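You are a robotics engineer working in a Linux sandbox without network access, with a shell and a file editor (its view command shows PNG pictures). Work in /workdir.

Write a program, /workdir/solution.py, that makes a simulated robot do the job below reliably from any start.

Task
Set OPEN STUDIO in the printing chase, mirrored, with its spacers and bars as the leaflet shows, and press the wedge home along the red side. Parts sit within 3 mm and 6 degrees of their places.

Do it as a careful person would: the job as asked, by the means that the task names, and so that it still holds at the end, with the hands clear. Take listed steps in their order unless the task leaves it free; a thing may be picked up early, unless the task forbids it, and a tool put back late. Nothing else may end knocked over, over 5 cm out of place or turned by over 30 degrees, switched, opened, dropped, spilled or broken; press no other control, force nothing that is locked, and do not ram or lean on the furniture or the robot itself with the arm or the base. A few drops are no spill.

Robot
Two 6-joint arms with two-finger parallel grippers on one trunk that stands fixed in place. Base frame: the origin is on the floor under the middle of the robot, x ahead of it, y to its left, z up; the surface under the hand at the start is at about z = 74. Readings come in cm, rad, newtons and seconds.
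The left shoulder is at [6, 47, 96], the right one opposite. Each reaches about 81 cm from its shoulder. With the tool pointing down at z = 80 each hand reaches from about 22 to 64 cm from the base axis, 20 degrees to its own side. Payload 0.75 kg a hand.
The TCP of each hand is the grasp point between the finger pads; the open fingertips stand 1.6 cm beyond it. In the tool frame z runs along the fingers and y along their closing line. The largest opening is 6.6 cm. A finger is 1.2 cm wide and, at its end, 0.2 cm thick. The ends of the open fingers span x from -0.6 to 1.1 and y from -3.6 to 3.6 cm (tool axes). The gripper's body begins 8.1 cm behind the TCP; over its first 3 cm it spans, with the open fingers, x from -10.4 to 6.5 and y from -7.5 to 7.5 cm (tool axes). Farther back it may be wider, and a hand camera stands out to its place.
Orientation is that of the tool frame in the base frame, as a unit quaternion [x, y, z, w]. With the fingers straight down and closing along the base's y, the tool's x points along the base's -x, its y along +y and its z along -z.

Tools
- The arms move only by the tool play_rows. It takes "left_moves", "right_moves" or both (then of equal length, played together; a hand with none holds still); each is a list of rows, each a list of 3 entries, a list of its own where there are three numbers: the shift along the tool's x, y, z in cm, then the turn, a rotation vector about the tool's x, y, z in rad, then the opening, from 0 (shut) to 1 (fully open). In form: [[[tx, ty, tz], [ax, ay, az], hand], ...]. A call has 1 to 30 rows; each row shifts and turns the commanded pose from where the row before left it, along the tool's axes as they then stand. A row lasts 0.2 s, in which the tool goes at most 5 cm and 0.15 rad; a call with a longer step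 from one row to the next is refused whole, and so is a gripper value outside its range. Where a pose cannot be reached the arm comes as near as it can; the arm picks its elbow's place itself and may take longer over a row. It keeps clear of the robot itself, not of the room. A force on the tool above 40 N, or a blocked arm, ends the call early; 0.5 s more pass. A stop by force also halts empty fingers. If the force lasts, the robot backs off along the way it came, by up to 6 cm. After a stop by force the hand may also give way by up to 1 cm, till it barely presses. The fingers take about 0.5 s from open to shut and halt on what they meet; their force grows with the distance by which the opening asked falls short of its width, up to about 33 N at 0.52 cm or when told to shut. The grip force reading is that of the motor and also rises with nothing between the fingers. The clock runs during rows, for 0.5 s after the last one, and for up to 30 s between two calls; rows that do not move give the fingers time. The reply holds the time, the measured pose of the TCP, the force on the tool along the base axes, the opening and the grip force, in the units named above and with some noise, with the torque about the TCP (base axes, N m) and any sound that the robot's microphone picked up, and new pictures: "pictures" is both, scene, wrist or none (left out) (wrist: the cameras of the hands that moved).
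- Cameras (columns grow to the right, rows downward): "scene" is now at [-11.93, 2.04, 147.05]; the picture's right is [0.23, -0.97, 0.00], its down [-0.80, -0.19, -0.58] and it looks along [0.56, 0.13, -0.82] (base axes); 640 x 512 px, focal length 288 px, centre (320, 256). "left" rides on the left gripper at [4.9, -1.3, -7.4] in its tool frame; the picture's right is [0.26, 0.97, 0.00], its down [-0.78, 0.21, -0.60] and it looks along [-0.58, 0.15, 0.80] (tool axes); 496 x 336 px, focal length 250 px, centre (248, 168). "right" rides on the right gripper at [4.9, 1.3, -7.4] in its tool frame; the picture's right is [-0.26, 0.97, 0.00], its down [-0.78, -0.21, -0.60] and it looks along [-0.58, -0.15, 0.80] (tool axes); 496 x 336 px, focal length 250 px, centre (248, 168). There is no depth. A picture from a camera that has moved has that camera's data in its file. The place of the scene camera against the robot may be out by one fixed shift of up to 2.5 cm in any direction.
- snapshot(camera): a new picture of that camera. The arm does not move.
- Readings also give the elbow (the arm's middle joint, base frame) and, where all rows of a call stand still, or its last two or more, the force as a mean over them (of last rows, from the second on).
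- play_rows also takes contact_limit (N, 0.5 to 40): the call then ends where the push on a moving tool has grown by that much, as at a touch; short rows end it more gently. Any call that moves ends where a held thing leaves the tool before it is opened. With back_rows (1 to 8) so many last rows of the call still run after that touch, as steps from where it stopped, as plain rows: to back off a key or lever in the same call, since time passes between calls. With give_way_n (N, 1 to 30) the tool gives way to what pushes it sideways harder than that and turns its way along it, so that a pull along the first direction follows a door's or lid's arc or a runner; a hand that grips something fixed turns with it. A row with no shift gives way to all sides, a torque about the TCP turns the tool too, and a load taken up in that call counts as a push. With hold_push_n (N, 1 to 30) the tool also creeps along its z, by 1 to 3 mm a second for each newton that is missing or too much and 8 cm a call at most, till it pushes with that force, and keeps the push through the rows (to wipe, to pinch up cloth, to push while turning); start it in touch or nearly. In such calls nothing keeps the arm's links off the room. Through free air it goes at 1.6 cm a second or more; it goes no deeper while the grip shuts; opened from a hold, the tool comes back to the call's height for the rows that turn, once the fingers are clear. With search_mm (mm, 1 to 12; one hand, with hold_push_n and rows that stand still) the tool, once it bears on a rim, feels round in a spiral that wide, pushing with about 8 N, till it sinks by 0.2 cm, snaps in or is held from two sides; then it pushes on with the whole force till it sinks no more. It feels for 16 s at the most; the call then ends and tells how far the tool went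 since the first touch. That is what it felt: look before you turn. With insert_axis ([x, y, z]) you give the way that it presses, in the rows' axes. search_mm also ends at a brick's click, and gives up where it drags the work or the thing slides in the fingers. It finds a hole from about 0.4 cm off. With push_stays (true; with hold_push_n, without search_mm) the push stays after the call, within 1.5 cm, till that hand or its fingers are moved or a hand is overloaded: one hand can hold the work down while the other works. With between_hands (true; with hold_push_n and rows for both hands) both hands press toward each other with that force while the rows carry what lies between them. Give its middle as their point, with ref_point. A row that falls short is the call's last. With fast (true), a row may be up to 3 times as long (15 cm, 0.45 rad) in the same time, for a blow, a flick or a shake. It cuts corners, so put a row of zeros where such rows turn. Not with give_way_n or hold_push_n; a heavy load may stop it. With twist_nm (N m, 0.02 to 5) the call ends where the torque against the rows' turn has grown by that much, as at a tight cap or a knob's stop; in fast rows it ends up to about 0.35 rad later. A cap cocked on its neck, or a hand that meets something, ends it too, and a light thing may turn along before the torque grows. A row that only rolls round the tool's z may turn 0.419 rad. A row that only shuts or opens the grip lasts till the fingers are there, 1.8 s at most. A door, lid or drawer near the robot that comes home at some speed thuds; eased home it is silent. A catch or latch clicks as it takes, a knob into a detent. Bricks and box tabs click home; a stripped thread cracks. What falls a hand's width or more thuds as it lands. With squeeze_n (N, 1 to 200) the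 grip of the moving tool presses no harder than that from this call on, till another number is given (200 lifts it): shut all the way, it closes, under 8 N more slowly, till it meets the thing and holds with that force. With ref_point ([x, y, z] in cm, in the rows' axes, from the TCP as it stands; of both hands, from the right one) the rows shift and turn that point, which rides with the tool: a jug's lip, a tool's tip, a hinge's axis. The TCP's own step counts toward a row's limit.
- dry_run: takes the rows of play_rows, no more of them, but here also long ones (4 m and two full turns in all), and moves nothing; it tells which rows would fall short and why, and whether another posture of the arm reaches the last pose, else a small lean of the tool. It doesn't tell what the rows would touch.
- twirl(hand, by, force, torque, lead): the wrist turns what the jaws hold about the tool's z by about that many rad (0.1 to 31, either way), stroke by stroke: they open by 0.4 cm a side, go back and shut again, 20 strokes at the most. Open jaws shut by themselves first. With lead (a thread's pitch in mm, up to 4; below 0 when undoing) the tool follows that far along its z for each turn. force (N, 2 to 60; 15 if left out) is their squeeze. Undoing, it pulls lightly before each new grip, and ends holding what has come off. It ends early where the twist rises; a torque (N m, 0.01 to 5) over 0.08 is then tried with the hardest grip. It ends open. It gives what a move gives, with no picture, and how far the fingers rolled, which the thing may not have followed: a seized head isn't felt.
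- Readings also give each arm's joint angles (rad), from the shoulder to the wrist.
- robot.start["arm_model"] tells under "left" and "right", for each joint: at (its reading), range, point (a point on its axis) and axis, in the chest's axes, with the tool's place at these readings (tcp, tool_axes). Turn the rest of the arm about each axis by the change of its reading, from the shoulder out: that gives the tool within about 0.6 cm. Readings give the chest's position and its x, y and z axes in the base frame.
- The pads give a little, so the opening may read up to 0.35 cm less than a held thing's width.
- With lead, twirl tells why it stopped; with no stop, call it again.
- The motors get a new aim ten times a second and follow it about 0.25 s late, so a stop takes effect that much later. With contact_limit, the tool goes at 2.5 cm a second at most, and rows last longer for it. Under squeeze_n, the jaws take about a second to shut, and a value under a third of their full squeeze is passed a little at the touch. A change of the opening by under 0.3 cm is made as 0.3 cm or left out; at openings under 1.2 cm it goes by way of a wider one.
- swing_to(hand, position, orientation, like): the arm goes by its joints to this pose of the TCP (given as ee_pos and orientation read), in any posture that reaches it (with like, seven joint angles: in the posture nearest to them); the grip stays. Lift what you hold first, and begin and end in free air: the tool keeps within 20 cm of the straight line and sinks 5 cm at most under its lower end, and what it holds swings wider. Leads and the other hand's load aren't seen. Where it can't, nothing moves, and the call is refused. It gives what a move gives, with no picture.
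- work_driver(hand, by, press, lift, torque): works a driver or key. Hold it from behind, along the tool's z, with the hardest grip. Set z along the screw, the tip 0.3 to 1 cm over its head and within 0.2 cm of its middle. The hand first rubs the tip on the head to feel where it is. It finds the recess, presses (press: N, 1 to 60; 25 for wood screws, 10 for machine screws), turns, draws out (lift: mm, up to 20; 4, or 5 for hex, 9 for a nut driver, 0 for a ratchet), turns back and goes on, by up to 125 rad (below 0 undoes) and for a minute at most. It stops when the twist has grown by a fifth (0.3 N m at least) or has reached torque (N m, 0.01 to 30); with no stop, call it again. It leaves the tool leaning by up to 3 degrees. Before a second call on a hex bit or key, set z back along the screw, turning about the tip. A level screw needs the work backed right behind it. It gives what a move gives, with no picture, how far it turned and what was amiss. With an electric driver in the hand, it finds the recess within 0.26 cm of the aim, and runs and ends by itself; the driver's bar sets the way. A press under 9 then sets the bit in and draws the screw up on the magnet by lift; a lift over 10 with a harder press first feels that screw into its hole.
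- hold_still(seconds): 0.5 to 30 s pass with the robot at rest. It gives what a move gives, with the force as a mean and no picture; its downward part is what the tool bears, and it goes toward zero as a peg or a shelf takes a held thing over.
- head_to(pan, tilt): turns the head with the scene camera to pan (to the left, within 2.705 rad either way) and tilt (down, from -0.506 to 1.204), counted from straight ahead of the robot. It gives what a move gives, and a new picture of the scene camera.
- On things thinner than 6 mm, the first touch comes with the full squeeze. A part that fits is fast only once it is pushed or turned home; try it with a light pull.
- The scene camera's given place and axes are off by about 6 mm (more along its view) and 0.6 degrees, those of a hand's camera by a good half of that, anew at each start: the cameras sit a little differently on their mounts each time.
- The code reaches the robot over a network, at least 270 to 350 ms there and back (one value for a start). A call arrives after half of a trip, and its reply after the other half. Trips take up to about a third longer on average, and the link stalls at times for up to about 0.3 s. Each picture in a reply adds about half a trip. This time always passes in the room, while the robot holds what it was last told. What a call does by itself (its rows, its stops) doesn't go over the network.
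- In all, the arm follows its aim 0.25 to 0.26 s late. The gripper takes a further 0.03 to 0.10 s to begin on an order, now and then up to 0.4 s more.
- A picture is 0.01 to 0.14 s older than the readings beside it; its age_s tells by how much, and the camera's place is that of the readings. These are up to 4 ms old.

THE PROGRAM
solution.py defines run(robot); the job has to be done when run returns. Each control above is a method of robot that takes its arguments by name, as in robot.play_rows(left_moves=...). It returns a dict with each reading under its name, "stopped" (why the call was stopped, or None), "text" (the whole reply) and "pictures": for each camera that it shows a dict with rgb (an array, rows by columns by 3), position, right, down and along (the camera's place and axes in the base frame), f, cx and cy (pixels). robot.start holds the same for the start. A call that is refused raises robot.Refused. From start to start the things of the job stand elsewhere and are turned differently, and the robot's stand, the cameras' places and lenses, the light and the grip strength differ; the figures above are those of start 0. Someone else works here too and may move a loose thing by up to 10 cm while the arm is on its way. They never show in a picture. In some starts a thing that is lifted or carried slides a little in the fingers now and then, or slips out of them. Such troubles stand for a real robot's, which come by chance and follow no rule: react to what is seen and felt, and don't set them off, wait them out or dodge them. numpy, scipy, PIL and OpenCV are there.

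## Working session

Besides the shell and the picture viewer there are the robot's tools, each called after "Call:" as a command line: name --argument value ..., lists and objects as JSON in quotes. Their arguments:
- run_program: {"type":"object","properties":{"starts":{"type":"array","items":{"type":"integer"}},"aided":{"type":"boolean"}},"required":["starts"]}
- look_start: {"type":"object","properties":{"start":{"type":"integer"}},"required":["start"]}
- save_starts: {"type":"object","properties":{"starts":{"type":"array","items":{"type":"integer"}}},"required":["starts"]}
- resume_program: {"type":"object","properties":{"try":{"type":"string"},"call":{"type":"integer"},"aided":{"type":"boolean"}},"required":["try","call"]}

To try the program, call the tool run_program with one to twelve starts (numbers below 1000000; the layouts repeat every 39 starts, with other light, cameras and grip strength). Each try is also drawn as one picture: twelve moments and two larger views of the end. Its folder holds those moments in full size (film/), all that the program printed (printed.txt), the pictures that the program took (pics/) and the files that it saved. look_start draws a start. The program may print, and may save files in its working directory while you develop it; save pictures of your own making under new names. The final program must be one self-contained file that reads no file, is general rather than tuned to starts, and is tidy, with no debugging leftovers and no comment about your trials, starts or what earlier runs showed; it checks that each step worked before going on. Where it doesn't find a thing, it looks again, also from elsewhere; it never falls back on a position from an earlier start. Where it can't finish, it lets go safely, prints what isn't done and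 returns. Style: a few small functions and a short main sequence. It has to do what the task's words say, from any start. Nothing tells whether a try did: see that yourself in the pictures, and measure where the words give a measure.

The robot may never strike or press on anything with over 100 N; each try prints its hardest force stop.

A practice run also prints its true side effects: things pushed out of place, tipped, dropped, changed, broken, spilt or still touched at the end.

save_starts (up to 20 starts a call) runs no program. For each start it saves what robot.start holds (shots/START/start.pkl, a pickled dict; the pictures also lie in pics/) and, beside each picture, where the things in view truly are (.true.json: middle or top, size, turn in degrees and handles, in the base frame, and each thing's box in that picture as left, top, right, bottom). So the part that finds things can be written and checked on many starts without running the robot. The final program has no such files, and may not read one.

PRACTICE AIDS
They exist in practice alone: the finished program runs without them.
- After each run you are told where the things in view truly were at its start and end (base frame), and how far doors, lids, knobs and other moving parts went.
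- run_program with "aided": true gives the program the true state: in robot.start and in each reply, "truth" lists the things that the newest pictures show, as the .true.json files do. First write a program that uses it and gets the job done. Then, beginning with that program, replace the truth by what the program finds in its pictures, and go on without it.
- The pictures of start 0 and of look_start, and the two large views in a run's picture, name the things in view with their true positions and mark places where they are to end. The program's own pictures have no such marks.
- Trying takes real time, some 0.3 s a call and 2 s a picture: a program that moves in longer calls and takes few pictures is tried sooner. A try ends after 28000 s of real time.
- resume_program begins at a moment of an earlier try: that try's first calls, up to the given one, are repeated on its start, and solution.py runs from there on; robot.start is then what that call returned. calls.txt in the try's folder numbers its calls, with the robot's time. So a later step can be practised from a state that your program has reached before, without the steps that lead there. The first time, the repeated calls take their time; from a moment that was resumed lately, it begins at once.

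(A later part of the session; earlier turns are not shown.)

```bash
cd /workdir && cat src/p1_geom.py src/p4_world.py src/p6_survey.py
```

```text
"""Set OPEN STUDIO in a printing chase with two arms and their hand cameras.

Lengths are in cm, angles in rad, and poses are 4x4 matrices in the base frame.  In the frame
of a part as it sits in the chase, x runs along the row, y away from the red side and z up.
"""
import functools
import itertools
import operator
import re
from dataclasses import dataclass

import cv2
import numpy as np
from scipy.spatial.transform import Rotation

inv, norm, rad = np.linalg.inv, np.linalg.norm, np.radians
X, Y, Z = np.eye(3)
RANDOM = np.random.default_rng(0)
BY_COST, FIRST = operator.attrgetter("cost"), operator.itemgetter(0)


class Trouble(Exception):
    """A step did not work as planned."""


class NoWay(Trouble):
    """An arm has not moved, for want of a clear way."""


# ---------------------------------------------------------------- geometry

def shift(*offset):
    """Pose(s) of a pure shift, given as a vector, an array of vectors or three numbers."""
    offset = np.asarray(offset[0] if len(offset) == 1 else offset, float)
    pose = np.zeros(offset.shape[:-1] + (4, 4)) + np.eye(4)
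    pose[..., :3, 3] = offset
    return pose


def turn(axis, angle=1.0):
    """Pose(s) of a pure turn by the rotation vector axis * angle."""
    vector = np.asarray(angle, float)[..., None] * axis
    pose = shift(np.zeros(vector.shape))
    pose[..., :3, :3] = Rotation.from_rotvec(vector.reshape(-1, 3)).as_matrix().reshape(vector.shape + (3,))
    return pose


def apply(pose, points):
    """Points carried by a pose, or by each of several poses."""
    points = np.asarray(points, float)
    origin = pose[..., :3, 3] if points.ndim == 1 else pose[..., None, :3, 3]
    return points @ np.swapaxes(pose[..., :3, :3], -1, -2) + origin


def nudged(pose, twist):
    """The pose shifted by twist[:3] and turned about its own origin by twist[3:] (outer axes)."""
    result = turn(twist[..., 3:]) @ pose
    result[..., :3, 3] = pose[:3, 3] + twist[..., :3]
    return result


def twist_between(start, end):
    """The twist that nudges one pose into the other."""
    spin = Rotation.from_matrix(end[:3, :3] @ start[:3, :3].T).as_rotvec()
    return np.r_[end[:3, 3] - start[:3, 3], spin]


def lever(offset):
    """Matrix that turns a twist about a point into the same twist about the point + offset."""
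    matrix = np.eye(6)
    matrix[:3, 3:] = np.cross(np.eye(3), offset).T
    return matrix


def heading(pose):
    return np.arctan2(pose[1, 0], pose[0, 0])


def grid(*axes):
    """All combinations of the given values, one in each row."""
    return np.array(list(itertools.product(*axes)), float)


# ---------------------------------------------------------------- kinematics

SIDES = {"left": -1, "right": 1}
UPPER_ARM, FOREARM, HAND_LENGTH = np.array([5.955, 0, 30.0]), 30.0, 19.98
JOINT_MIN = np.array([-2.9, -1.6, 0.55, -2.9, 0.3, -2.93])
JOINT_MAX = np.array([2.9, 1.14, 2.7, 2.9, 2.1, 2.93])
DOWN = turn(Y, np.pi)


def shoulder(side):
    return np.array([6.0, -47.0 * side, 96.0])


def joint_frames(side, q):
    """Frames of the six joints and of the tool for the joint angles q (one set or several)."""
    links = (shoulder(side), 0 * Z, UPPER_ARM, FOREARM * Z, 0 * Z, 0 * Z)
    frames = [np.eye(4)]
    for joint, (link, axis) in enumerate(zip(links, joint_axes(side))):
        frames.append(frames[-1] @ shift(link) @ turn(axis, q[..., joint]))
    return frames[1:] + [frames[-1] @ shift(HAND_LENGTH * Z)]


def joint_axes(side):
    return side * Z, Y, Y, side * Z, Y, side * Z


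def forward(side, q):
    return joint_frames(side, q)[-1]


def jacobian(side, q):
    """Twist of the tool for a unit change of each joint."""
    *frames, tool = joint_frames(side, q)
    axes = np.array([frame[:3, :3] @ axis for frame, axis in zip(frames, joint_axes(side))])
    return np.c_[np.cross(axes, [tool[:3, 3] - frame[:3, 3] for frame in frames]), axes].T


def inverse(side, pose):
    """Joint angles, elbow up, for one tool pose or several; a stretched arm if out of reach."""
    x, y, z = np.moveaxis(pose[..., :3, 3] - HAND_LENGTH * pose[..., :3, 2] - shoulder(side), -1, 0)
    upper, crank = norm(UPPER_ARM), np.arctan2(UPPER_ARM[0], UPPER_ARM[2])
    bend = np.arccos(np.clip((x * x + y * y + z * z - upper ** 2 - FOREARM ** 2) / (2 * upper * FOREARM), -1, 1))
    swing = np.arctan2(y, x)
    pitch = np.arctan2(np.hypot(x, y), z) - np.arctan2(FOREARM * np.sin(bend), upper + FOREARM * np.cos(bend))
    wrist = turn(Y, -pitch - bend) @ turn(Z, -swing) @ pose
    return np.stack([side * swing, pitch - crank, bend + crank,
                     side * np.arctan2(wrist[..., 1, 2], wrist[..., 0, 2]),
                     np.arccos(np.clip(wrist[..., 2, 2], -1, 1)),
                     side * np.arctan2(wrist[..., 2, 1], -wrist[..., 2, 0])], -1)


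def within_range(q, slack=0.0):
    return ((q > JOINT_MIN - slack) & (q < JOINT_MAX + slack)).all(-1)


# ---------------------------------------------------------------- the world: arm errors and things in one filter

STOCK = dict.fromkeys(SHAPES, 1) | {"O": 2, "spacer": 2, "bar": 2}
SURE = 0.88                                                 # belief that leaves no doubt of what a thing is
SLOTS = 32                                                  # things that the filter has room for
LETTERS = tuple("OPENSTUDI")
PARTS = ("spacer", "bar", "wedge")
BOARDS = ("letter board", "bar board")
FLAT_KINDS = ("chase", "leaflet", *BOARDS)
ARM_ERRORS = np.repeat([0.045, 0.01, 0.6, 0.01, 0.3, 0.012, 0.12, 0.005], [6, 4, 3, 3, 3, 3, 3, 3])
SLID = np.array([0.3, 0.3, 0.002, 0.0002, 0.0002, 0.05])    # deviations of a thing that was pushed on its base
TUMBLED = np.array([0.4, 0.4, 0.3, 0.15, 0.15, 0.15])       # and of one that may have tipped as well


class Thing:
    def __init__(self, kind, pose, slot):
        self.kind, self.pose, self.slot = kind, pose, slot
        self.cells = slice(56 + 6 * slot, 62 + 6 * slot)
        self.flat = kind in FLAT_KINDS      # known to lie flat on what is under it
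        self.seen = -1                      # number of the last picture that showed it
        self.misses = 0                     # pictures since then that should have shown it
        self.sightings = 0
        self.rating = 0                     # the best belief that a picture gave it
        self.detail = 0                     # pixels a cm in the best picture that told what it is
        self.held = self.placed = self.inspected = self.gauged = self.staged = self.pressed = False

    @property
    def shape(self):
        return SHAPES[self.kind]

    @property
    def sure(self):
        confirmed = self.rating > SURE and not self.misses and (self.inspected or not self.fallen)
        return self.held or self.kind == "leaflet" or confirmed

    @property
    def fallen(self):
        return self.shape.colour_at(self.pose) == "brown"

    @property
    def upright(self):
        return self.pose[2, 2] > 0.75

    @property
    def position(self):
        return self.pose[:3, 3]


class World:
    """A Kalman filter over the errors of both arms (28 numbers each) and the poses of all things."""

    def __init__(self, robot):
        self.errors, self.things, self.count = np.zeros(56), [], 0
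        self.covariance = np.diag(np.r_[ARM_ERRORS, ARM_ERRORS, np.zeros(6 * SLOTS)] ** 2)
        self.home = None                    # where the chase stood
        self.forme = []                     # the parts in the chase, in the order of setting
        self.snapped = False                # whether the wedge was heard to go home
        self.hands = [Hand(robot, self, name) for name in SIDES]

    @property
    def chase(self):
        return self.all("chase")[0]

    def lacks(self, kind):
        return len([thing for thing in self.all(kind) if thing.sure]) < STOCK[kind]

    def shown(self, kind):
        """Whether the last picture showed a thing of this kind."""
        return any(thing.seen == self.count for thing in self.all(kind))

    def all(self, kind):
        """The things of a kind, the surest first."""
        things = [thing for thing in self.things if thing.kind == kind]
        return sorted(things, key=lambda thing: (thing.misses, not thing.sure, -thing.rating))

    def loose(self):
        """The parts that are still to be set."""
        return [thing for thing in self.things if thing.kind in LETTERS + PARTS and not thing.placed]

    def in_chase(self, thing):
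        return (np.abs(apply(inv(self.chase.pose), thing.position)[:2]) < INNER + 1.5).all()

    def placed(self, *without):
        return [(thing.shape, thing.pose) for thing in self.things if thing not in without]

    def add(self, kind, pose, deviations):
        slot = min(set(range(len(self.things) + 1)) - {thing.slot for thing in self.things})
        self.things.append(Thing(kind, pose, slot))
        self.reset(self.things[-1], pose, deviations)
        return self.things[-1]

    def reset(self, thing, pose, deviations):
        thing.pose = max(pose @ thing.shape.alike, key=lambda pose: round(pose[2, 2], 3))
        thing.flat, thing.misses, thing.sightings = thing.kind in FLAT_KINDS, 0, 0
        self.covariance[thing.cells] = self.covariance[:, thing.cells] = 0
        self.loosen(thing, deviations)

    def lodge(self, thing, seat):
        """A part has been put at about this pose in the chase, and shares the chase's uncertainty from now on."""
        chase, tie = self.chase, np.eye(len(self.covariance))
        poses = chase.pose @ seat @ thing.shape.alike
        thing.pose = min(poses, key=lambda pose: norm(twist_between(thing.pose, pose)[3:]))
        thing.flat, thing.placed, thing.misses = True, True, 0
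        tie[thing.cells] = lever(thing.position - chase.position) @ tie[chase.cells]
        self.covariance = tie @ self.covariance @ tie.T
        self.loosen(thing, (0.2, 0.2, 0.04, 0.004, 0.004, 0.1 / thing.shape.radius))

    def loosen(self, thing, deviations):
        self.covariance[thing.cells, thing.cells] += np.diag(np.square(deviations))

    def slide_chase(self, pose, deviation):
        """The chase has been pushed to about this pose, with all that is in it."""
        chase, slopes = self.chase, np.zeros((len(self.covariance), 6))
        motion = pose @ inv(chase.pose)
        for thing in self.things:
            if thing is chase or thing.placed:
                thing.pose = motion @ thing.pose
                slopes[thing.cells] = lever(thing.position - pose[:3, 3]) * SLID * (1, 1, 0, 0, 0, 0.5) * deviation / 0.3
                self.loosen(thing, SLID * 0.3 * thing.placed)
        self.covariance += slopes @ slopes.T

    def correct(self, slopes, residual, noise):
        gain = self.covariance @ slopes.T @ inv(slopes @ self.covariance @ slopes.T + noise)
        keep, step = np.eye(len(gain)) - gain @ slopes, gain @ residual
        self.covariance = keep @ self.covariance @ keep.T + gain @ noise @ gain.T
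        self.errors += step[:56]
        for thing in self.things:
            thing.pose = nudged(thing.pose, step[thing.cells])

    def drift(self, hand, travel):
        """Let the part of an arm's error that no model explains change with the joints' travel."""
        cells, kept = slice(hand.cells.stop - 6, hand.cells.stop), np.exp(-travel - 0.01)
        self.errors[cells] *= kept
        self.covariance[cells] *= kept
        self.covariance[:, cells] *= kept
        self.covariance[cells, cells] += np.diag(ARM_ERRORS[-6:] ** 2) * (1 - kept ** 2)

    def view_slopes(self, hand, thing):
        """How a thing's pose, as the hand's camera sees it, depends on the state; and its covariance."""
        slopes = np.zeros((6, len(self.covariance)))
        slopes[:, thing.cells] = np.eye(6)
        slopes[:, hand.cells] = -lever(thing.position - hand.pose[:3, 3]) @ hand.error_slopes()
        return slopes, slopes @ self.covariance @ slopes.T + 1e-9 * np.eye(6)

    def absorb(self, hand, picture, thing, match, rating):
        """Take a match into the filter.  A thing that is not where it was has been moved."""
        slopes, spread = self.view_slopes(hand, thing)
        noise = inv(match.weight + np.diag([0.1, 0.1, 0.1, 1, 1, 1]))
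        pose = min(match.pose @ thing.shape.alike, key=lambda pose: norm(twist_between(thing.pose, pose)[3:]))
        residual = twist_between(thing.pose, pose) + noise @ match.pull
        noise = noise * np.interp(match.score, (0.5, 0.8), (9, 1)) + np.diag(np.repeat([0.02, 0.003], 3) ** 2)
        if thing.kind in FLAT_KINDS[1:]:        # their outlines are too often hidden to be trusted far
            noise = noise + np.diag([0.4, 0.4, 3, 0.3, 0.3, 0.03]) ** 2
        surprise = residual @ inv(spread + noise) @ residual
        if surprise > 25:
            slide = np.abs(residual) * (SLID > 0.01)
            thing.flat &= thing.kind in FLAT_KINDS or residual @ inv(spread + noise + np.diag(slide ** 2)) @ residual < 25
            self.loosen(thing, slide if thing.flat else np.abs(residual) + TUMBLED)
        note("absorb", thing, match, rating, surprise)
        self.correct(slopes, residual, noise)
        thing.seen, thing.misses, thing.sightings = self.count, 0, thing.sightings + 1
        thing.rating = max(thing.rating, rating)
        self.flatten(thing)
        picture.pose = hand.pose @ hand.mount

    def ground(self, position):
        """Height of what a part at this position would lie on."""
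        for thing in self.things:
            inside = np.abs(apply(inv(thing.pose), position)[:2])
            if thing.kind == "chase" and (inside < INNER).all():
                return thing.position[2] + FLOOR
            if thing.kind in BOARDS and (inside < thing.shape.half[:2]).all():
                return TABLE + MAT_HEIGHT
        return TABLE

    def flatten(self, thing):
        """Once a thing is clearly lying flat, hold its height and tilt to that."""
        level = levelled(thing.pose)
        level[2, 3] = self.ground(thing.position) + thing.shape.height(level)
        residual, slopes = twist_between(thing.pose, level)[2:5], np.eye(len(self.covariance))[thing.cells][2:5]
        spread = slopes @ self.covariance @ slopes.T + np.diag([0.06, 0.006, 0.006]) ** 2
        sure = thing.sightings > 1 and (spread.diagonal() < (0.04, 0.002, 0.002)).all()
        if sure and not thing.flat and residual @ inv(spread) @ residual < 9:
            self.correct(slopes, residual, np.diag([0.03, 0.002, 0.002]) ** 2)
            thing.flat = True

    def expected(self, hand, picture, thing):
        """Match of a known thing where it should be, with its belief and the share of it in view."""
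        others, distance = self.placed(thing), norm(thing.position - picture.eye)
        in_view = picture.sees(apply(thing.pose, thing.shape.corners * 0.9), Solids(others)).mean()
        spread = self.view_slopes(hand, thing)[1]
        blur = np.sqrt(spread.diagonal() @ np.repeat([1, thing.shape.radius ** 2], 3)) * picture.focal / distance
        if blur > 30 + thing.shape.radius or (thing.shape.radius < 4 and (in_view < 0.3 or distance > 40)):
< truncated lines 332-340 >
... picture, thing), self.placed(thing)
        if match is None:
            return
        if rating < 0.75 and in_view > 0.45 and thing.kind not in FLAT_KINDS[1:]:
            spread = self.view_slopes(hand, thing)[1] + np.diag((SLID * 1.5 if thing.flat else TUMBLED) ** 2)
            second = fit(picture, thing.shape, thing.pose, spread, others)
            better = belief(picture, thing.shape, second, others)
            if better > max(rating + 0.12, 0.7) and not (thing.placed and sticks_in(thing.shape, second.pose, others)):
                match, rating = second, better
        if thing.kind not in FLAT_KINDS and not thing.placed and rating > 0.3:
            match, rating = self.reread(picture, thing, match, rating)
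        known = thing.rating > SURE and match.count > 30 and match.score > (0.62 if thing.kind == "chase" else 0.7)
        if known or (rating > 0.62 and match.score > 0.5):
            self.absorb(hand, picture, thing, match, rating)
        elif in_view > 0.8 and norm(thing.position - picture.eye) < 32 and thing.kind not in FLAT_KINDS[1:]:
            thing.misses += 1
        note("track", thing, match, rating, in_view)

    def reread(self, picture, thing, match, rating):
        """Let the most detailed picture so far decide what a thing is and which way round it lies."""
        others = self.placed(thing)
        detail = detail_of(picture, thing.shape, match.pose, others)
        if detail > thing.detail:
            better, kind, other = recognise(picture, thing.kind, match.pose, others, search=False)
            if better > 0.74:
                thing.detail = detail
                turned = min(norm(twist_between(match.pose, pose)[3:]) for pose in other.pose @ thing.shape.alike) > 1
                if kind != thing.kind or turned:
                    note("reread", thing, kind, other, rating, better, detail)
                    thing.kind = kind
                    self.reset(thing, other.pose, TUMBLED * 3)
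                    return other, better
        return match, rating

    def examine(self, thing, first, second):
        """Tell from pictures from two sides whether a part in the chase lies flat or is perched on an edge."""
        shape, level, others = thing.shape, levelled(thing.pose), self.placed(thing)
        level[2, 3] = self.chase.position[2] + FLOOR + shape.height(level)

        def weigh(pose, lift, tilt):
            spread, scores = np.diag([0.25, 0.25, lift, tilt, tilt, 0.1 / shape.radius]) ** 2, []
            for picture in (first, second, first):
                match = fit(picture, shape, pose, spread, others, search=len(scores) < 2)
                pose, scores = match.pose, scores + [match.score]
                spread = inv(inv(spread) + match.weight) + np.diag(np.repeat([0.05, 0.005], 3)) ** 2
            return np.mean(scores[1:]), pose
        sides = [(level[:3, axis] * sign, 2 * shape.half[axis]) for axis in (0, 1) for sign in (1, -1)]
        perches = [nudged(level, np.r_[rise / 2 * Z, np.cross(way, Z) * min(rise / length, 0.6)])
                   for way, length in sides for rise in (0.7, 1.3)]
        flat, _ = weigh(level, 0.06, 0.01)
        perched, pose = max((weigh(pose, 0.1, 0.1 / shape.radius) for pose in perches), key=FIRST)
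        note("!examine", thing, flat, perched, twist_between(level, pose))
        if perched > flat + 0.1:
            self.reset(thing, pose, TUMBLED * 0.5)
        thing.misses = 2 * (max(flat, perched) < 0.62)

    def observe(self, hand, picture):
        """Track all known things in a picture, the best landmarks first, and forget the false ones."""
        def worth(thing):
            match, rating, _ = self.expected(hand, picture, thing)
            return 0 if match is None or thing.kind in FLAT_KINDS[1:] else min(rating, match.score) * match.count ** 0.15
        due = [thing for thing in (self.things if hand.oriented else self.all("chase"))
               if not thing.held and thing.seen < self.count]
        for thing in sorted(due, key=worth, reverse=True):
            self.track(hand, picture, thing)
        if sum(thing.placed and thing.seen == self.count for thing in self.things) > 1:
            self.chase.seen = self.count        # it also shows by the parts in it
        self.things = [thing for thing in self.things
                       if thing.misses < 1 + 2 * (thing.rating > SURE) or thing.placed or thing is self.chase]

    def discover(self, hand, picture, spots):
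        """Check spots against the picture, and take in the things that they turn out to be."""
        camera = picture.pose
        found = [recognise(picture, kind, pose, self.trusted(kind)) for _, kind, pose in spots
                 if not self.taken(picture, kind, pose)]
        for rating, kind, match in sorted(found, key=lambda result: -result[0]):
            match.pose = picture.pose @ inv(camera) @ match.pose
            plain = in_plain_view(picture, SHAPES[kind], match) and not self.taken(picture, kind, match.pose)
            note("found" if plain else "unfit", kind, match, rating)
            if plain and rating > (0.62 if kind in BOARDS else SURE if kind == "chase" else 0.74):
                self.adopt(hand, picture, kind, match, rating)

    def trusted(self, kind):
        """Shapes and poses of the things that a new find of this kind must not clash with."""
        return [(thing.shape, thing.pose) for thing in self.things
                if thing.sure and not kind == thing.kind in FLAT_KINDS]

    def taken(self, picture, kind, pose):
        """Whether a thing of this kind at this pose would stick in others, or is explained by them."""
        core, eye = apply(pose, grid(*[(-0.6, 0, 0.6)] * 3) * SHAPES[kind].half), picture.eye
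        if kind in FLAT_KINDS:
            flat = [(thing.shape, thing.pose) for thing in self.things if kind != thing.kind in FLAT_KINDS]
            return (Solids(flat).distance(core) < 0.9).mean() > 0.1
        behind, others = eye + (core - eye) * (TABLE + 0.9 - eye[2]) / (core[:, 2:] - eye[2]), self.trusted(kind)
        return Solids(others).hide(eye, behind).mean() > 0.65 or sticks_in(SHAPES[kind], pose, others)

    def adopt(self, hand, picture, kind, match, rating):
        """A find takes the place of a doubtful thing there, or of a lost one of its kind, or is a new one."""
        pose, deviations, shape = match.pose, TUMBLED * 3, SHAPES[kind]
        if kind in FLAT_KINDS:
            pose, deviations = shift(*pose[:2, 3], TABLE + shape.half[2]) @ turn(Z, heading(pose)), SLID * 15
        if kind == "chase" and self.shown(kind):
            return
        rivals = [thing for thing in self.things if kind == thing.kind in BOARDS
                  or not (thing.sure or thing.kind in FLAT_KINDS or kind in FLAT_KINDS)
                  and Solids([(shape, pose)]).distance(apply(thing.pose, thing.shape.corners * 0.4)).min() < 0.3]
        if any(thing.rating > rating and not thing.misses for thing in rivals):
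            return
        self.things = [thing for thing in self.things if thing not in rivals]
        lost = [thing for thing in self.all(kind) if thing.misses or kind in FLAT_KINDS]
        if not lost and len(self.things) == SLOTS:
            return
        thing = lost[-1] if lost else self.add(kind, pose, deviations)
        if kind == "chase" and self.forme:
            self.slide_chase(pose, 1.5)
        elif kind not in FLAT_KINDS or norm(twist_between(thing.pose, pose) * (1, 1, 1, 9, 9, 9)) > 6:
            thing.placed = thing.gauged = thing.inspected = thing.staged = False
            thing.detail = detail_of(picture, shape, match.pose, self.placed(thing))
            self.reset(thing, pose, deviations)
        self.absorb(hand, picture, thing, match, rating)


def detail_of(picture, shape, pose, others):
    """Pixels a cm on a thing's top, or on a letter's face or foot; less if that is seen aslant or in part."""
    sight, up = picture.eye - pose[:3, 3], Z if shape.glyph is None else pose[:3, 2]
    top = apply(pose, grid(*[(-0.9, 0, 0.9)] * 3) * shape.half)
    shown = picture.sees(top[np.argsort(-top[:, 2])[:9]], Solids(others)).mean()
    return picture.focal * abs(sight @ up) / (sight @ sight) * shown ** 2


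def sticks_in(shape, pose, others):
    core = apply(pose, grid(*[(-0.6, 0, 0.6)] * 3) * shape.half)
    return (Solids(others).distance(core + 0.3 * Z) < 0).mean() > 0.15


def levelled(pose):
    """The pose turned by the least angle that stands one of its axes upright."""
    axis = pose[:3, np.abs(pose[2, :3]).argmax()]
    spin = np.cross(axis * np.sign(axis[2]), Z)
    return nudged(pose, np.r_[0, 0, 0, spin * np.arcsin(min(norm(spin), 1)) / (norm(spin) + 1e-12)])


def in_plain_view(picture, shape, match):
    """Whether a find lies on the table and enough of it shows to tell what it is."""
    foot = match.pose[2, 3] - shape.height(match.pose) - TABLE
    level = np.abs(match.pose[2, :3]).max() > (0.93 if shape.colour_at(match.pose) == "brown" else 0.75)
    shown = picture.sees(apply(match.pose, grid(*[(-0.9, 0, 0.9)] * 3) * shape.half), Solids([])).mean()
    return shown > (0.5 if shape.colour == "grey" else 0.7) and (shape.radius > 8 or (-1 < foot < 1.9 and level))


# ---------------------------------------------------------------- finding the things

TOPPLED = [turn(axis, angle) for axis in (Y, X) for angle in (np.pi / 2, -np.pi / 2)] + [turn(Y, np.pi)]


def look(world, point, distance, bearing=(-0.3, 0, 1), hands=None):
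    """Have the nearest hand that can do so take a picture of a point; gives the hand and the picture."""
    point = np.array(point, float)
    for hand in hands or sorted(world.hands, key=lambda hand: norm(point - shoulder(hand.side)) - 12 * hand.out):
        pose = hand.aim(point, distance, np.array(bearing, float))
        if pose is not None:
            hand.make_way()
            hand.opening = 0 if hand.held else OPENING
            try:
                hand.travel(pose)
            except NoWay:
                continue
            return hand, hand.see()
    return None, None


def scan(hand, picture, centre, kinds, toppled=False):
    """Take in all things of the given kinds that show round a point of a picture."""
    world = hand.world
    if any(kind in LETTER_WIDTH for kind in kinds):
        world.discover(hand, picture, spot_letters(picture, centre, 16))
    for kind in kinds:
        rests = TOPPLED * toppled if kind in LETTER_WIDTH else [UPRIGHT]
        rests = rests + {"wedge": TOPPLED[2:3], "spacer": TOPPLED[2:3] * toppled}.get(kind, [])
        for rest in rests * (world.lacks(kind) or kind in FLAT_KINDS):
            world.discover(hand, picture, spot_boxes(picture, kind, rest, centre, 26 if kind in FLAT_KINDS else 18))


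def follow_forme(world, picture, around):
    """Find a chase that is too full to show its outline by the letters that are set in it."""
    spots, letters = spot_letters(picture, around, 16), [thing for thing in world.forme if thing.kind in LETTERS]

    def support(motion):
        return sum(kind == thing.kind and norm(apply(motion, thing.position)[:2] - pose[:2, 3]) < 1.2
                   for _, kind, pose in spots for thing in letters)
    motions = [shift(*pose[:2, 3], 0) @ turn(Z, heading(pose @ flip) - heading(thing.pose)) @ shift(-thing.position * (1, 1, 0))
               for _, kind, pose in spots for thing in letters if kind == thing.kind for flip in thing.shape.alike]
    motion = max(motions, key=support, default=None)
    if motions and support(motion) >= max(3, len(letters) / 2):
        world.slide_chase(motion @ world.chase.pose, 1)


def find_chase(world, hand, around):
    """Find the chase from high up, so that this hand learns where it is in relation to it."""
    for offset in sorted(grid((0, -9, 7), (0, -12, 12), (0,)), key=norm):
        _, picture = look(world, around + offset, 36, (-0.45, -0.1 * hand.side, 1), [hand])
        if picture and not world.shown("chase"):
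            follow_forme(world, picture, around + offset)
            scan(hand, picture, around + offset, ["chase"])
            world.observe(hand, picture)
        if picture and world.shown("chase"):
            hand.oriented = True
            return world.chase
    raise Trouble(f"the {hand.name} hand does not find the chase")


def inspect(world, thing, bearing):
    """Look closely at a doubtful find; at a fallen letter from the side that shows its face or its foot."""
    thing.inspected, side = True, thing.pose[:3, 2] * (1, 1, 0)
    look(world, thing.position, 12 + 1.5 * thing.shape.radius, Z - side * np.sign(side[0]) if thing.fallen else bearing)


def search(world, kinds, around):
    """Look over the table, from a place outward and from several sides, till none of the kinds is lacking."""
    sweeps = (((0, 0), (-0.3, 0, 1)), ((6, 6), (-0.1, 0.5, 1)), ((0, 6), (-0.1, -0.5, 1)), ((6, 0), (0.2, 0, 1)))
    stations = [(norm(point - around) + 14 * k, point, bearing, k > 0) for k, (offset, bearing) in enumerate(sweeps)
                for point in world.home[:3, 3] + grid(range(-17, 15, 10), range(-36, 48, 12), (0,)) + (*offset, 0)]
    stations = [(0, around, (-0.3, 0, 1), False)] + sorted(stations, key=lambda station: station[0])
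    for _, point, bearing, toppled in stations[:60]:
        hand, picture = look(world, point, 24, bearing)
        if picture:
            scan(hand, picture, point, kinds, toppled or sum(world.lacks(kind) for kind in kinds) == 1)
        for thing in world.things[:]:
            if thing.kind in kinds and world.lacks(thing.kind) and not (thing.sure or thing.misses or thing.inspected):
                inspect(world, thing, bearing)
        if not any(world.lacks(kind) for kind in kinds):
            return
    raise Trouble("not found: " + ", ".join(kind for kind in kinds if world.lacks(kind)))


def survey(world):
    """Find the chase with both hands, then the boards beside it and everything that goes into it."""
    for hand in world.hands:
        if not hand.mounts:
            hand.see()
    for hand, board, kinds in zip(world.hands, BOARDS, (LETTERS, PARTS)):
        known = world.all("chase")
        chase = find_chase(world, hand, known[0].position if known else np.array([49, 8, TABLE]))
        if not world.all("leaflet"):
            behind = shift(chase.position + (15, 0, 14)) @ turn(Z, -np.pi / 2)
            world.add("leaflet", behind, [2.5, 2.5, 0.01, 0.001, 0.001, 0.04])
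        middle = chase.position - 21 * hand.side * Y
        for point, distance in ((middle - 2 * X, 34), (chase.position, 24), (middle - 2 * X, 27)):
            _, picture = look(world, point, distance, (-0.45, -0.2 * hand.side, 1), [hand])
            if picture and not any(thing.sure for thing in world.all(board)):
                scan(hand, picture, middle, [board])
        world.home = chase.pose
        search(world, kinds, middle)
    world.home = world.chase.pose
    return True
```

```bash
cd /workdir && cat src/dev.py build.py resume.py
```

```text
# ---- development harness
import pickle, time, traceback
np.set_printoptions(precision=2,suppress=True,linewidth=200)
LOG=[];DEV={'call':0,'truth':[],'world':None}
def fmt(a):
    if isinstance(a,Thing): return f'{a.kind}#{a.slot}'
    if isinstance(a,Hand): return a.name
    if isinstance(a,Match): return f'[s{a.score:.2f} n{a.count} {fmt(a.pose)}]'
    if isinstance(a,np.ndarray) and a.shape==(4,4): return f'({a[0,3]:.2f},{a[1,3]:.2f},{a[2,3]:.2f} y{np.degrees(heading(a)):.1f} t{np.degrees(np.arccos(np.clip(a[2,2],-1,1))):.1f})'
    if isinstance(a,(float,np.floating)): return f'{a:.2f}'
    return str(a)
def note(*a):
    if a[0]=='': return
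    LOG.append(f"{DEV['call']:4d} "+' '.join(fmt(x) for x in a))
    if a[0] in ('!trouble','!dropped','!cut short','!earlier','!resync') and sum(l[4:]==LOG[-1][4:] for l in LOG)<2: print(LOG[-1][:110])
def kind_of(t):
    n=t['name']
    if n.startswith('letter'): return n.split()[1].upper()
    if n=='furniture board': return 'bar board' if t['size'][0]<20 else 'letter board'
    return {'printing chase':'chase','metal spacer':'spacer','spacing bar':'bar','locking wedge':'wedge','forme leaflet':'leaflet'}.get(n,n)
class Recorder:
    def __init__(s,robot): s.robot,s.start,s.Refused,s.calls=robot,robot.start,robot.Refused,[];s.keep('start',{},robot.start)
    def keep(s,name,kw,r):
        c={k:v for k,v in r.items() if k!='pictures'};c['pictures']={n:{k:v for k,v in p.items() if k!='rgb'} for n,p in (r.get('pictures') or {}).items()}
        s.calls.append((name,kw,c));DEV['call']=len(s.calls)-1
        if r.get('pictures') and r.get('truth'): DEV['truth']=r['truth']
    def __getattr__(s,name):
        def f(**kw):
            r=getattr(s.robot,name)(**kw);s.keep(name,kw,r);return r
        return f
_run=globals().get('run')
def run(robot):
    rec=Recorder(robot);t=time.time()
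    try: _run(rec)
    except Exception: print(traceback.format_exc()[-1200:])
    finally:
        print(f'calls {len(rec.calls)} pics {sum(bool(c[2]["pictures"]) for c in rec.calls)} real {time.time()-t:.0f}s cpu {time.process_time():.0f}s clock {rec.calls[-1][2]["clock"]:.0f}')
        open('log.txt','w').write('\n'.join(LOG)+'\n');pickle.dump(rec.calls,open('rec.pkl','wb'));pickle.dump(SNAPS,open('snaps.pkl','wb'));pickle.dump(CHECKS,open('checks.pkl','wb'))
def all_truth(calls):
    T={}
    for c in calls:
        for t in c[2].get('truth') or []: T[(t['name'],tuple(t['centre']))]=t
    return list(T.values())
def compare(world,truth):
    """rigid-align estimates with truth"""
    pairs=[]
    for th in world.things:
        c=[t for t in truth if kind_of(t)==th.kind]
        if c: pairs.append((th,min(c,key=lambda t:norm(np.array(t['centre'])-th.position))))
    A=np.array([th.position for th,t in pairs if th.kind!='leaflet']);B=np.array([t['centre'] for th,t in pairs if th.kind!='leaflet'])
    w=np.ones(len(A))
    for _ in range(4):
        a,b=np.average(A,0,w),np.average(B,0,w);H=((A-a)[:,:2]*w[:,None]).T@(B-b)[:,:2];ang=np.arctan2(H[0,1]-H[1,0],H[0,0]+H[1,1])
        M=shift(b[0],b[1],0)@turn(Z,ang)@shift(-a[0],-a[1],0);w=1/(1+(norm(apply(M,A)-B,axis=1)/.3)**2)
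    out=[]
    for th,t in pairs:
        P=M@th.pose;e=P[:3,3]-t['centre'];per=180 if len(th.shape.alike)>1 else 360
        dy=(np.degrees(heading(P))-t['yaw']+per/2)%per-per/2;tilt=np.degrees(np.arccos(np.clip(P[2,2],-1,1)));tilt=min(tilt,180-tilt) if th.kind in('spacer','bar') else tilt
        dt=tilt-t['tilt'];dt=(dt+45)%90-45 if th.kind=='bar' else dt
        out.append((th,e,dy,dt))
    return M,out,[kind_of(t) for t in truth if not any(t is u for _,u in pairs)]
def compare_now(world,calls):
    truth=all_truth(calls)
    if not truth: return
    M,out,missing=compare(world,truth);print(fmt(M),'missing',missing,[k for k in FLAT_KINDS+('A','R') if not world.all(k)],'rms',np.round(np.sqrt(np.median([e**2 for _,e,_,_ in out],0)),2))
    for th,e,dy,dt in out:
        if norm(e)>.8 or (th.kind!='spacer' and (abs(dy)>6 or abs(dt)>8)) or th.misses: print('   ',fmt(th),np.round(e,2),f'{dy:.1f} {dt:.1f} flat{th.flat:d} m{th.misses} s{th.sightings} d{th.detail:.1f} r{th.rating:.2f}')
def true_misfit(kind,slot):
    T=DEV['truth'];c=[t for t in T if kind_of(t)=='chase'];P=[t for t in T if kind_of(t)==kind]
    if c: DEV['chase']=c[0]
    if not P or 'chase' not in DEV: return 'n/a'
    c=DEV['chase'];C=shift(*c['centre'])@turn(Z,rad(c['yaw']));t=min(P,key=lambda t:norm(apply(C,slot[:3,3])-t['centre']))
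    d=apply(inv(C),t['centre'])-slot[:3,3]
    return f"true({d[0]:.1f},{d[1]:.1f},{d[2]:.1f} y{(t['yaw']-c['yaw']+90)%180-90:.0f} t{t['tilt']}) ch{c['centre'][:2]}{c['yaw']:.0f}"
SNAPS=[];CHECKS={}
def checkpoint(world):
    CHECKS[DEV['call']]=pickle.dumps(([dict(t.__dict__) for t in world.things],{k:[t.slot for t in v] if k=='forme' else v for k,v in world.__dict__.items() if k not in('things','hands')},[{k:v for k,v in h.__dict__.items() if k not in('world','held','robot','reply')} for h in world.hands]))
def restore(robot,blob):
    T,W,H=pickle.loads(blob);w=World(robot);w.__dict__.update(W)
    for d in T: t=Thing(d['kind'],d['pose'],d['slot']);t.__dict__.update(d);w.things.append(t)
    w.forme=[[t for t in w.things if t.slot==k][0] for k in w.forme]
    for h,d in zip(w.hands,H): h.__dict__.update(d);h.robot=robot;h.read(robot.start)
    return w
_study=Hand.study
def study(s,data):
    before=[(t.kind,t.slot,t.pose.copy(),t.held,t.placed) for t in s.world.things];g=s.grasp if s.held else None;hp=s.pose
    p=_study(s,data)
    SNAPS.append(dict(call=DEV['call'],hand=s.name,hand_before=hp,hand_pose=s.pose,mount=s.mount,width=s.width,wood=s.wood,before=before,grasp_before=g,grasp=s.grasp if s.held else None,things=[(t.kind,t.slot,t.pose.copy(),t.held,t.placed) for t in s.world.things]))
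    return p
Hand.study=study
"""python3 build.py final | python3 build.py dev [experiment.py]  -> solution.py"""
import sys,glob,re
def source(): return ''.join(open(f).read() for f in sorted(glob.glob('/workdir/src/p*.py')))
if __name__=='__main__':
    s=source()
    if sys.argv[1]=='final':
        s=''.join(l for l in s.splitlines(True) if not re.match(r'\s*(note|checkpoint)\(',l))
    else:
        s+='\n\n'+(open(sys.argv[2]).read() if len(sys.argv)>2 else '')+'\n\n'+open('/workdir/src/dev.py').read()
    compile(s,'solution.py','exec');open('/workdir/solution.py','w').write(s);print(len(s.splitlines()),'lines')
"""python3 resume.py RUN | python3 resume.py RUN@CALL [RUN@CALL ...] [experiment.py] : dev solution that goes on from checkpoints"""
import sys,pickle,base64,zlib,subprocess
args=sys.argv[1:]
if '@' not in args[0]: print(sorted(pickle.load(open(f'/workdir/runs/{args[0]}/checks.pkl','rb'))));sys.exit()
body=open(args.pop()).read() if args[-1].endswith('.py') else 'def go_on(robot,world): _whole(robot,world)\n'
blobs=[]
for a in args:
    run,call=a.split('@');call=int(call)
    K=pickle.load(open(f'/workdir/runs/{run}/checks.pkl','rb'));r=pickle.load(open(f'/workdir/runs/{run}/rec.pkl','rb'))[call][2]
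    blobs.append((list(r['left_joint angles'])+list(r['right_joint angles']),base64.b64encode(zlib.compress(K[call])).decode()))
open('/tmp/exp.py','w').write(f'''import base64,zlib
_whole=run
_BLOBS={blobs!r}
def run(robot):
    q=np.r_[robot.start['left_joint angles'],robot.start['right_joint angles']]
    go_on(robot,restore(robot,zlib.decompress(base64.b64decode(min(_BLOBS,key=lambda b:norm(q-b[0]))[1]))))
'''+body)
subprocess.run(['python3','/workdir/build.py','dev','/tmp/exp.py'])
```

```bash
cd /workdir && sed -n 1,75p src/p2_shapes.py; grep '!' runs/030_start14/log.txt | tail -60 | cut -c1-170
```

```text
# ---------------------------------------------------------------- shapes of the things

TABLE, MAT_HEIGHT = 74.0, 0.8
INNER, FLOOR, RIM = np.array([6.95, 5.95]), -0.45, 0.8      # the chase's well, from its middle
LETTER_WIDTH = dict(O=2.7, P=2.4, E=2.1, N=2.8, S=2.2, T=2.3, U=2.5, D=2.6, I=1.3, A=2.9, R=3.0)
FACE, SHOULDER = 1.15, 0.93                                 # heights over a letter's middle
LIT = ("steel", "wood", "brown")                            # colours of things known by their bright top
PIXEL = 0.16                                                # of a glyph's bitmap
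UPRIGHT, HALF_TURN = np.eye(4), turn(Z, np.pi)


def rectangle(x, y):
    return [(-x, -y), (x, -y), (x, y), (-x, y)]


def glyph_loops(letter):
    """Outline (anticlockwise) and hole of a mirrored glyph, seen from above."""
    a, b, c, t = LETTER_WIDTH[letter] / 2 - 0.08, 1.57, 0.41, 0.63
    i, j, h = a - t, b - t, t / 2
    bowl = [(i, -0.44), (i, -b), (a, -b), (a, b), (c - a, b), (-a, b - c), (-a, c - 0.44), (c - a, -0.44)]
    half = {
        "O": [(c - a, -b), (a - c, -b), (a, c - b), (a, b - c)],
        "N": [(-a, -b), (0.75 - a, -b), (i, 0.56), (i, -b), (a, -b)],
        "I": [(-a, -b), (a, -b), (a, -1.12), (h, -1.12), (h, 1.12), (a, 1.12)],
        "S": [(h - a, -b), (a - h, -b), (a, h - b), (a, -t), (i, -t), (i, -j), (-i, -j), (-i, -h), (a - h, -h),
              (a, 0), (a, b - h)]}
    whole = {
        "P": bowl,
        "R": bowl + [(-0.87, -0.44), (-a, -b), (0.7 - a, -b), (-0.16, -0.44)],
        "D": [(0.57 - a, -b), (a, -b), (a, b), (0.57 - a, b), (-a, 1), (-a, -1)],
        "E": [(-a, -b), (a, -b), (a, b), (-a, b), (-a, j), (i, j), (i, h), (-0.57, h), (-0.57, -h), (i, -h),
              (i, -j), (-a, -j)],
        "T": [(-h, -b), (h, -b), (h, j), (a, j), (a, b), (-a, b), (-a, j), (-h, j)],
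        "U": [(c - a, -b), (a - c, -b), (a, c - b), (a, b), (i, b), (i, -j), (-i, -j), (-i, b), (-a, b),
              (-a, c - b)],
        "A": [(-a, -b), (-i, -b), (-i, -0.69), (i, -0.69), (i, -b), (a, -b), (a, j), (i, b), (-i, b), (-a, j)]}
    outline = whole.get(letter) or half[letter] + [(-x, -y) for x, y in half[letter]]
    low = dict(O=-j, D=-j, P=0.19, R=0.19, A=-0.06).get(letter)
    return [outline] + ([] if low is None else [[(-i, low), (-i, j), (i, j), (i, low)]])


def loop_edges(outline, z, tone=0):
    """Edges as (start, end, normal of the face on their left, of the other face, tone).

    The tone is +1 or -1 where the left is stronger or weaker in the shape's colour than what lies behind.
    """
    return [((*a, z), (*b, z), Z, -Z, tone) for a, b in zip(outline, outline[1:] + outline[:1])]


def prism_edges(outline, low, high, tone=1):
    edges, ends = [], np.array(outline, float)
    sides = np.cross(np.c_[np.roll(ends, -1, 0) - ends, np.zeros(len(ends))], Z)
    for k, (a, side) in enumerate(zip(ends, sides)):
        b, side, before = ends[(k + 1) % len(ends)], side / norm(side), sides[k - 1] / norm(sides[k - 1])
        for start, end, left, right in (((*a, high), (*b, high), Z, side), ((*a, low), (*b, low), side, -Z),
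                                        ((*a, high), (*a, low), side, before)):
            edges += [(start, end, left, right, tone), (end, start, right, left, tone)]
    return edges


class Shape:
    """A rigid model: edges to look for, solid boxes, a colour, and the turns that leave it as it is."""

    def __init__(self, size, colour, edges=None, boxes=None, alike=(UPRIGHT, HALF_TURN), glyph=None):
        self.half, self.colour, self.alike, self.glyph = np.array(size) / 2, colour, np.array(alike), glyph
        edges = edges or prism_edges(rectangle(*self.half[:2]), -self.half[2], self.half[2])
        self.start, self.end, self.left, self.right, self.tone = (np.array(a, float) for a in zip(*edges))
        self.boxes = np.array(boxes or [(-self.half, self.half)], float)
        self.corners = grid(*[(-1, 1)] * 3) * self.half
        self.radius = norm(self.half)

    def colour_at(self, pose):
        """A letter that has fallen over shows its brown body instead of its face."""
 350 !pushed bar#18 [-0.04 -0.17 -0.02  0.    0.   -0.  ] True true(0.0,-0.2,0.0 y0 t0) ch[36.2, -6.2]-90
 377 !examine S#8 0.83 0.78 [ 0.   -0.14  0.14 -0.1   0.02  0.  ]
 377 !set S#8 left 4.58 [-0.32 -0.24  0.06  0.    0.    0.04] True true(-0.4,-0.3,0.1 y3 t0) ch[36.2, -6.2]-90
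 377 !stage T#4 (56.37,5.14,75.95 y-91.2 t0.1) left 2.89 (30.42,6.22,75.25 y88.8 t0.0)
 428 !examine T#4 0.83 0.73 [ 0.01 -0.18  0.24 -0.16 -0.03 -0.02]
 428 !set T#4 right 1.85 [-0.49 -0.21  0.06  0.    0.    0.04] True true(-0.5,-0.3,0.1 y3 t0) ch[36.2, -6.2]-90
 459 !examine U#6 0.78 0.78 [-0.02 -0.04  0.12  0.01  0.01  0.01]
 459 !set U#6 left 2.94 [-0.18 -0.28  0.06 -0.    0.    0.01] True true(-0.2,-0.3,0.1 y1 t0) ch[36.2, -6.2]-90
 486 !trouble the left hand has met something
 521 !examine D#13 0.83 0.78 [ 0.02  0.09  0.16  0.07 -0.01  0.01]
 521 !set D#13 left 2.40 [-0.22 -0.25  0.06 -0.   -0.    0.01] True true(-0.2,-0.3,0.1 y1 t0) ch[36.2, -6.2]-90
 557 !examine I#3 0.47 0.56 [-0.07 -0.41  0.29  0.51  0.01 -0.01]
 557 !set I#3 left 3.71 [-0.1  -0.05  0.05 -0.    0.   -0.  ] False true(-1.8,-0.3,-0.5 y-5 t90) ch[36.2, -6.2]-90
 557 !earlier I#3 2 [-0.1  -0.05  0.05 -0.    0.   -0.  ]
 561 !stage I#3 (35.35,-2.29,75.03 y110.1 t90.0) None 1000 None
 561 !drag I#3 (35.35,-2.29,75.03 y110.1 t90.0) [-0.93 -0.37  0.  ]
 571 !stage I#3 (35.29,-2.32,74.99 y63.7 t89.2) None 1000 None
 571 !drag I#3 (35.29,-2.32,74.99 y63.7 t89.2) [-0.93 -0.37  0.  ]
 585 !stage I#3 (35.28,-2.36,74.99 y13.5 t89.6) None 1000 None
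 585 !drag I#3 (35.28,-2.36,74.99 y13.5 t89.6) [-0.93 -0.37  0.  ]
 599 !stage I#3 (35.27,-2.38,75.01 y20.3 t89.6) left 48.93 (37.42,6.22,74.75 y20.3 t90.0)
 616 !trouble the fingers missed the I
 635 !stage I#3 (35.30,-2.74,75.03 y70.9 t90.0) None 1000 None
 635 !drag I#3 (35.30,-2.74,75.03 y70.9 t90.0) [-1.7   0.03  0.  ]
 646 !stage I#3 (35.01,-2.59,75.14 y86.0 t87.8) left 48.71 (37.42,6.22,74.75 y-139.0 t90.0)
 663 !trouble the fingers missed the I
 665 !stage I#3 (35.16,-3.65,75.06 y37.8 t90.0) None 1000 None
 665 !drag I#3 (35.16,-3.65,75.06 y37.8 t90.0) [-1.56  0.68  0.  ]
 680 !stage I#3 (34.87,-3.50,75.17 y31.3 t89.1) None 1000 None
 680 !drag I#3 (34.87,-3.50,75.17 y31.3 t89.1) [-1.56  0.67  0.  ]
 694 !stage I#3 (34.66,-3.57,75.11 y-121.0 t91.7) None 1000 None
 694 !drag I#3 (34.66,-3.57,75.11 y-121.0 t91.7) [-0.37  0.93  0.  ]
 708 !stage I#3 (34.64,-3.53,75.06 y120.0 t88.5) None 1000 None
 708 !drag I#3 (34.64,-3.53,75.06 y120.0 t88.5) [-0.37  0.93  0.  ]
 721 !stage I#3 (34.63,-3.55,75.01 y-106.1 t92.3) None 1000 None
 721 !drag I#3 (34.63,-3.55,75.01 y-106.1 t92.3) [-0.37  0.93  0.  ]
 730 !stage I#3 (34.60,-3.49,75.00 y101.4 t88.1) None 1000 None
 730 !drag I#3 (34.60,-3.49,75.00 y101.4 t88.1) [-0.37  0.93  0.  ]
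 742 !stage I#3 (34.63,-3.56,75.04 y19.3 t88.4) left 49.76 (37.42,6.22,74.75 y-25.7 t90.0)
 744 !trouble no room for the fingers beside the I
 744 !stage I#3 (34.61,-3.55,75.03 y23.1 t90.0) None 1000 None
 744 !drag I#3 (34.61,-3.55,75.03 y23.1 t90.0) [-0.37  0.93  0.  ]
 754 !stage I#3 (34.58,-3.56,75.05 y162.1 t89.7) None 1000 None
 754 !drag I#3 (34.58,-3.56,75.05 y162.1 t89.7) [-0.37  0.93  0.  ]
 767 !stage I#3 (34.59,-3.55,75.08 y0.9 t89.9) left 49.65 (37.42,6.22,74.75 y-44.1 t90.0)
 781 !trouble the fingers missed the I
 783 !stage I#3 (35.17,-3.53,75.89 y90.8 t87.4) left 47.19 (37.42,6.22,74.75 y45.8 t90.0)
 785 !trouble no room for the fingers beside the I
 785 !stage I#3 (35.31,-3.58,75.28 y97.1 t85.7) None 1000 None
 785 !drag I#3 (35.31,-3.58,75.28 y97.1 t85.7) [-2.29  0.99  0.  ]
 800 !stage I#3 (35.04,-3.46,75.16 y39.7 t89.3) None 1000 None
 800 !drag I#3 (35.04,-3.46,75.16 y39.7 t89.3) [-1.56  0.67  0.  ]
 817 !chase (36.19,-7.47,74.81 y-90.9 t0.3) (51.92,-7.78,74.80 y-91.2 t0.2)
 817 !stage I#3 (34.81,-3.46,75.12 y-96.4 t92.6) None 1000 None
 817 !drag I#3 (34.81,-3.46,75.12 y-96.4 t92.6) [-1.56  0.68  0.  ]
 830 !chase (36.18,-7.46,74.80 y-91.0 t0.2) (51.92,-7.78,74.80 y-91.2 t0.2)
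 830 !stage I#3 (34.45,-3.38,75.04 y173.1 t90.0) left 49.75 (37.42,6.22,74.75 y173.1 t90.0)
 854 !chase (36.19,-7.46,74.80 y-91.0 t0.3) (51.92,-7.78,74.80 y-91.2 t0.2)
 880 !chase (46.35,-6.38,74.80 y-101.0 t0.0) (51.92,-7.78,74.80 y-91.2 t0.2)
 896 !chase (53.22,-7.07,74.80 y-92.9 t0.2) (51.92,-7.78,74.80 y-91.2 t0.2)
```

```bash
cd /workdir && cat calls.py; cat ed.py; cat show.py
```

```text
"""calls.py run a b : compact list of calls"""
import sys,pickle,numpy as np
np.set_printoptions(precision=2,suppress=True,linewidth=200)
C=pickle.load(open(f'/workdir/runs/{sys.argv[1]}/rec.pkl','rb'))
for k in range(int(sys.argv[2]),min(int(sys.argv[3])+1,len(C))):
    n,kw,r=C[k];h='left' if 'left_moves' in kw else 'right';m=kw.get(h+'_moves',[])
    print(k,h[0],len(m),'sum',np.sum([x[0] for x in m],0),'op%.2f'%(m[-1][2]*6.6),'pos',np.array(r[h+'_ee_pos']),'F',np.array(r[h+'_wrist_force']),'w',r[h+'_width'],r[h+'_finger_force'],'PIC'*bool(r['pictures']),r['stopped'] or '',{a:b for a,b in r.items() if 'sound' in a or 'hear' in a or 'reach' in a} or '',{a:b for a,b in kw.items() if 'moves' not in a and a!='pictures'} or '')
def sub(p,*pairs):
    p='/workdir/src/'+[f for f in __import__('os').listdir('/workdir/src') if f.startswith(p)][0];s=open(p).read()
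    for a,b in pairs:
        assert s.count(a)==1,(p,a,s.count(a))
        s=s.replace(a,b)
    open(p,'w').write(s)
"""show.py run calls [scale] [cols] [raw]"""
from off import *
r=Run(sys.argv[1]);c=eval(sys.argv[2]);c=[min(r.snaps,key=lambda k:abs(k-x)) for x in c]
tile([r.overlay(k,float(sys.argv[3]) if len(sys.argv)>3 else 1,len(sys.argv)>5) for k in c],int(sys.argv[4]) if len(sys.argv)>4 else 3,'v/a.png')
```

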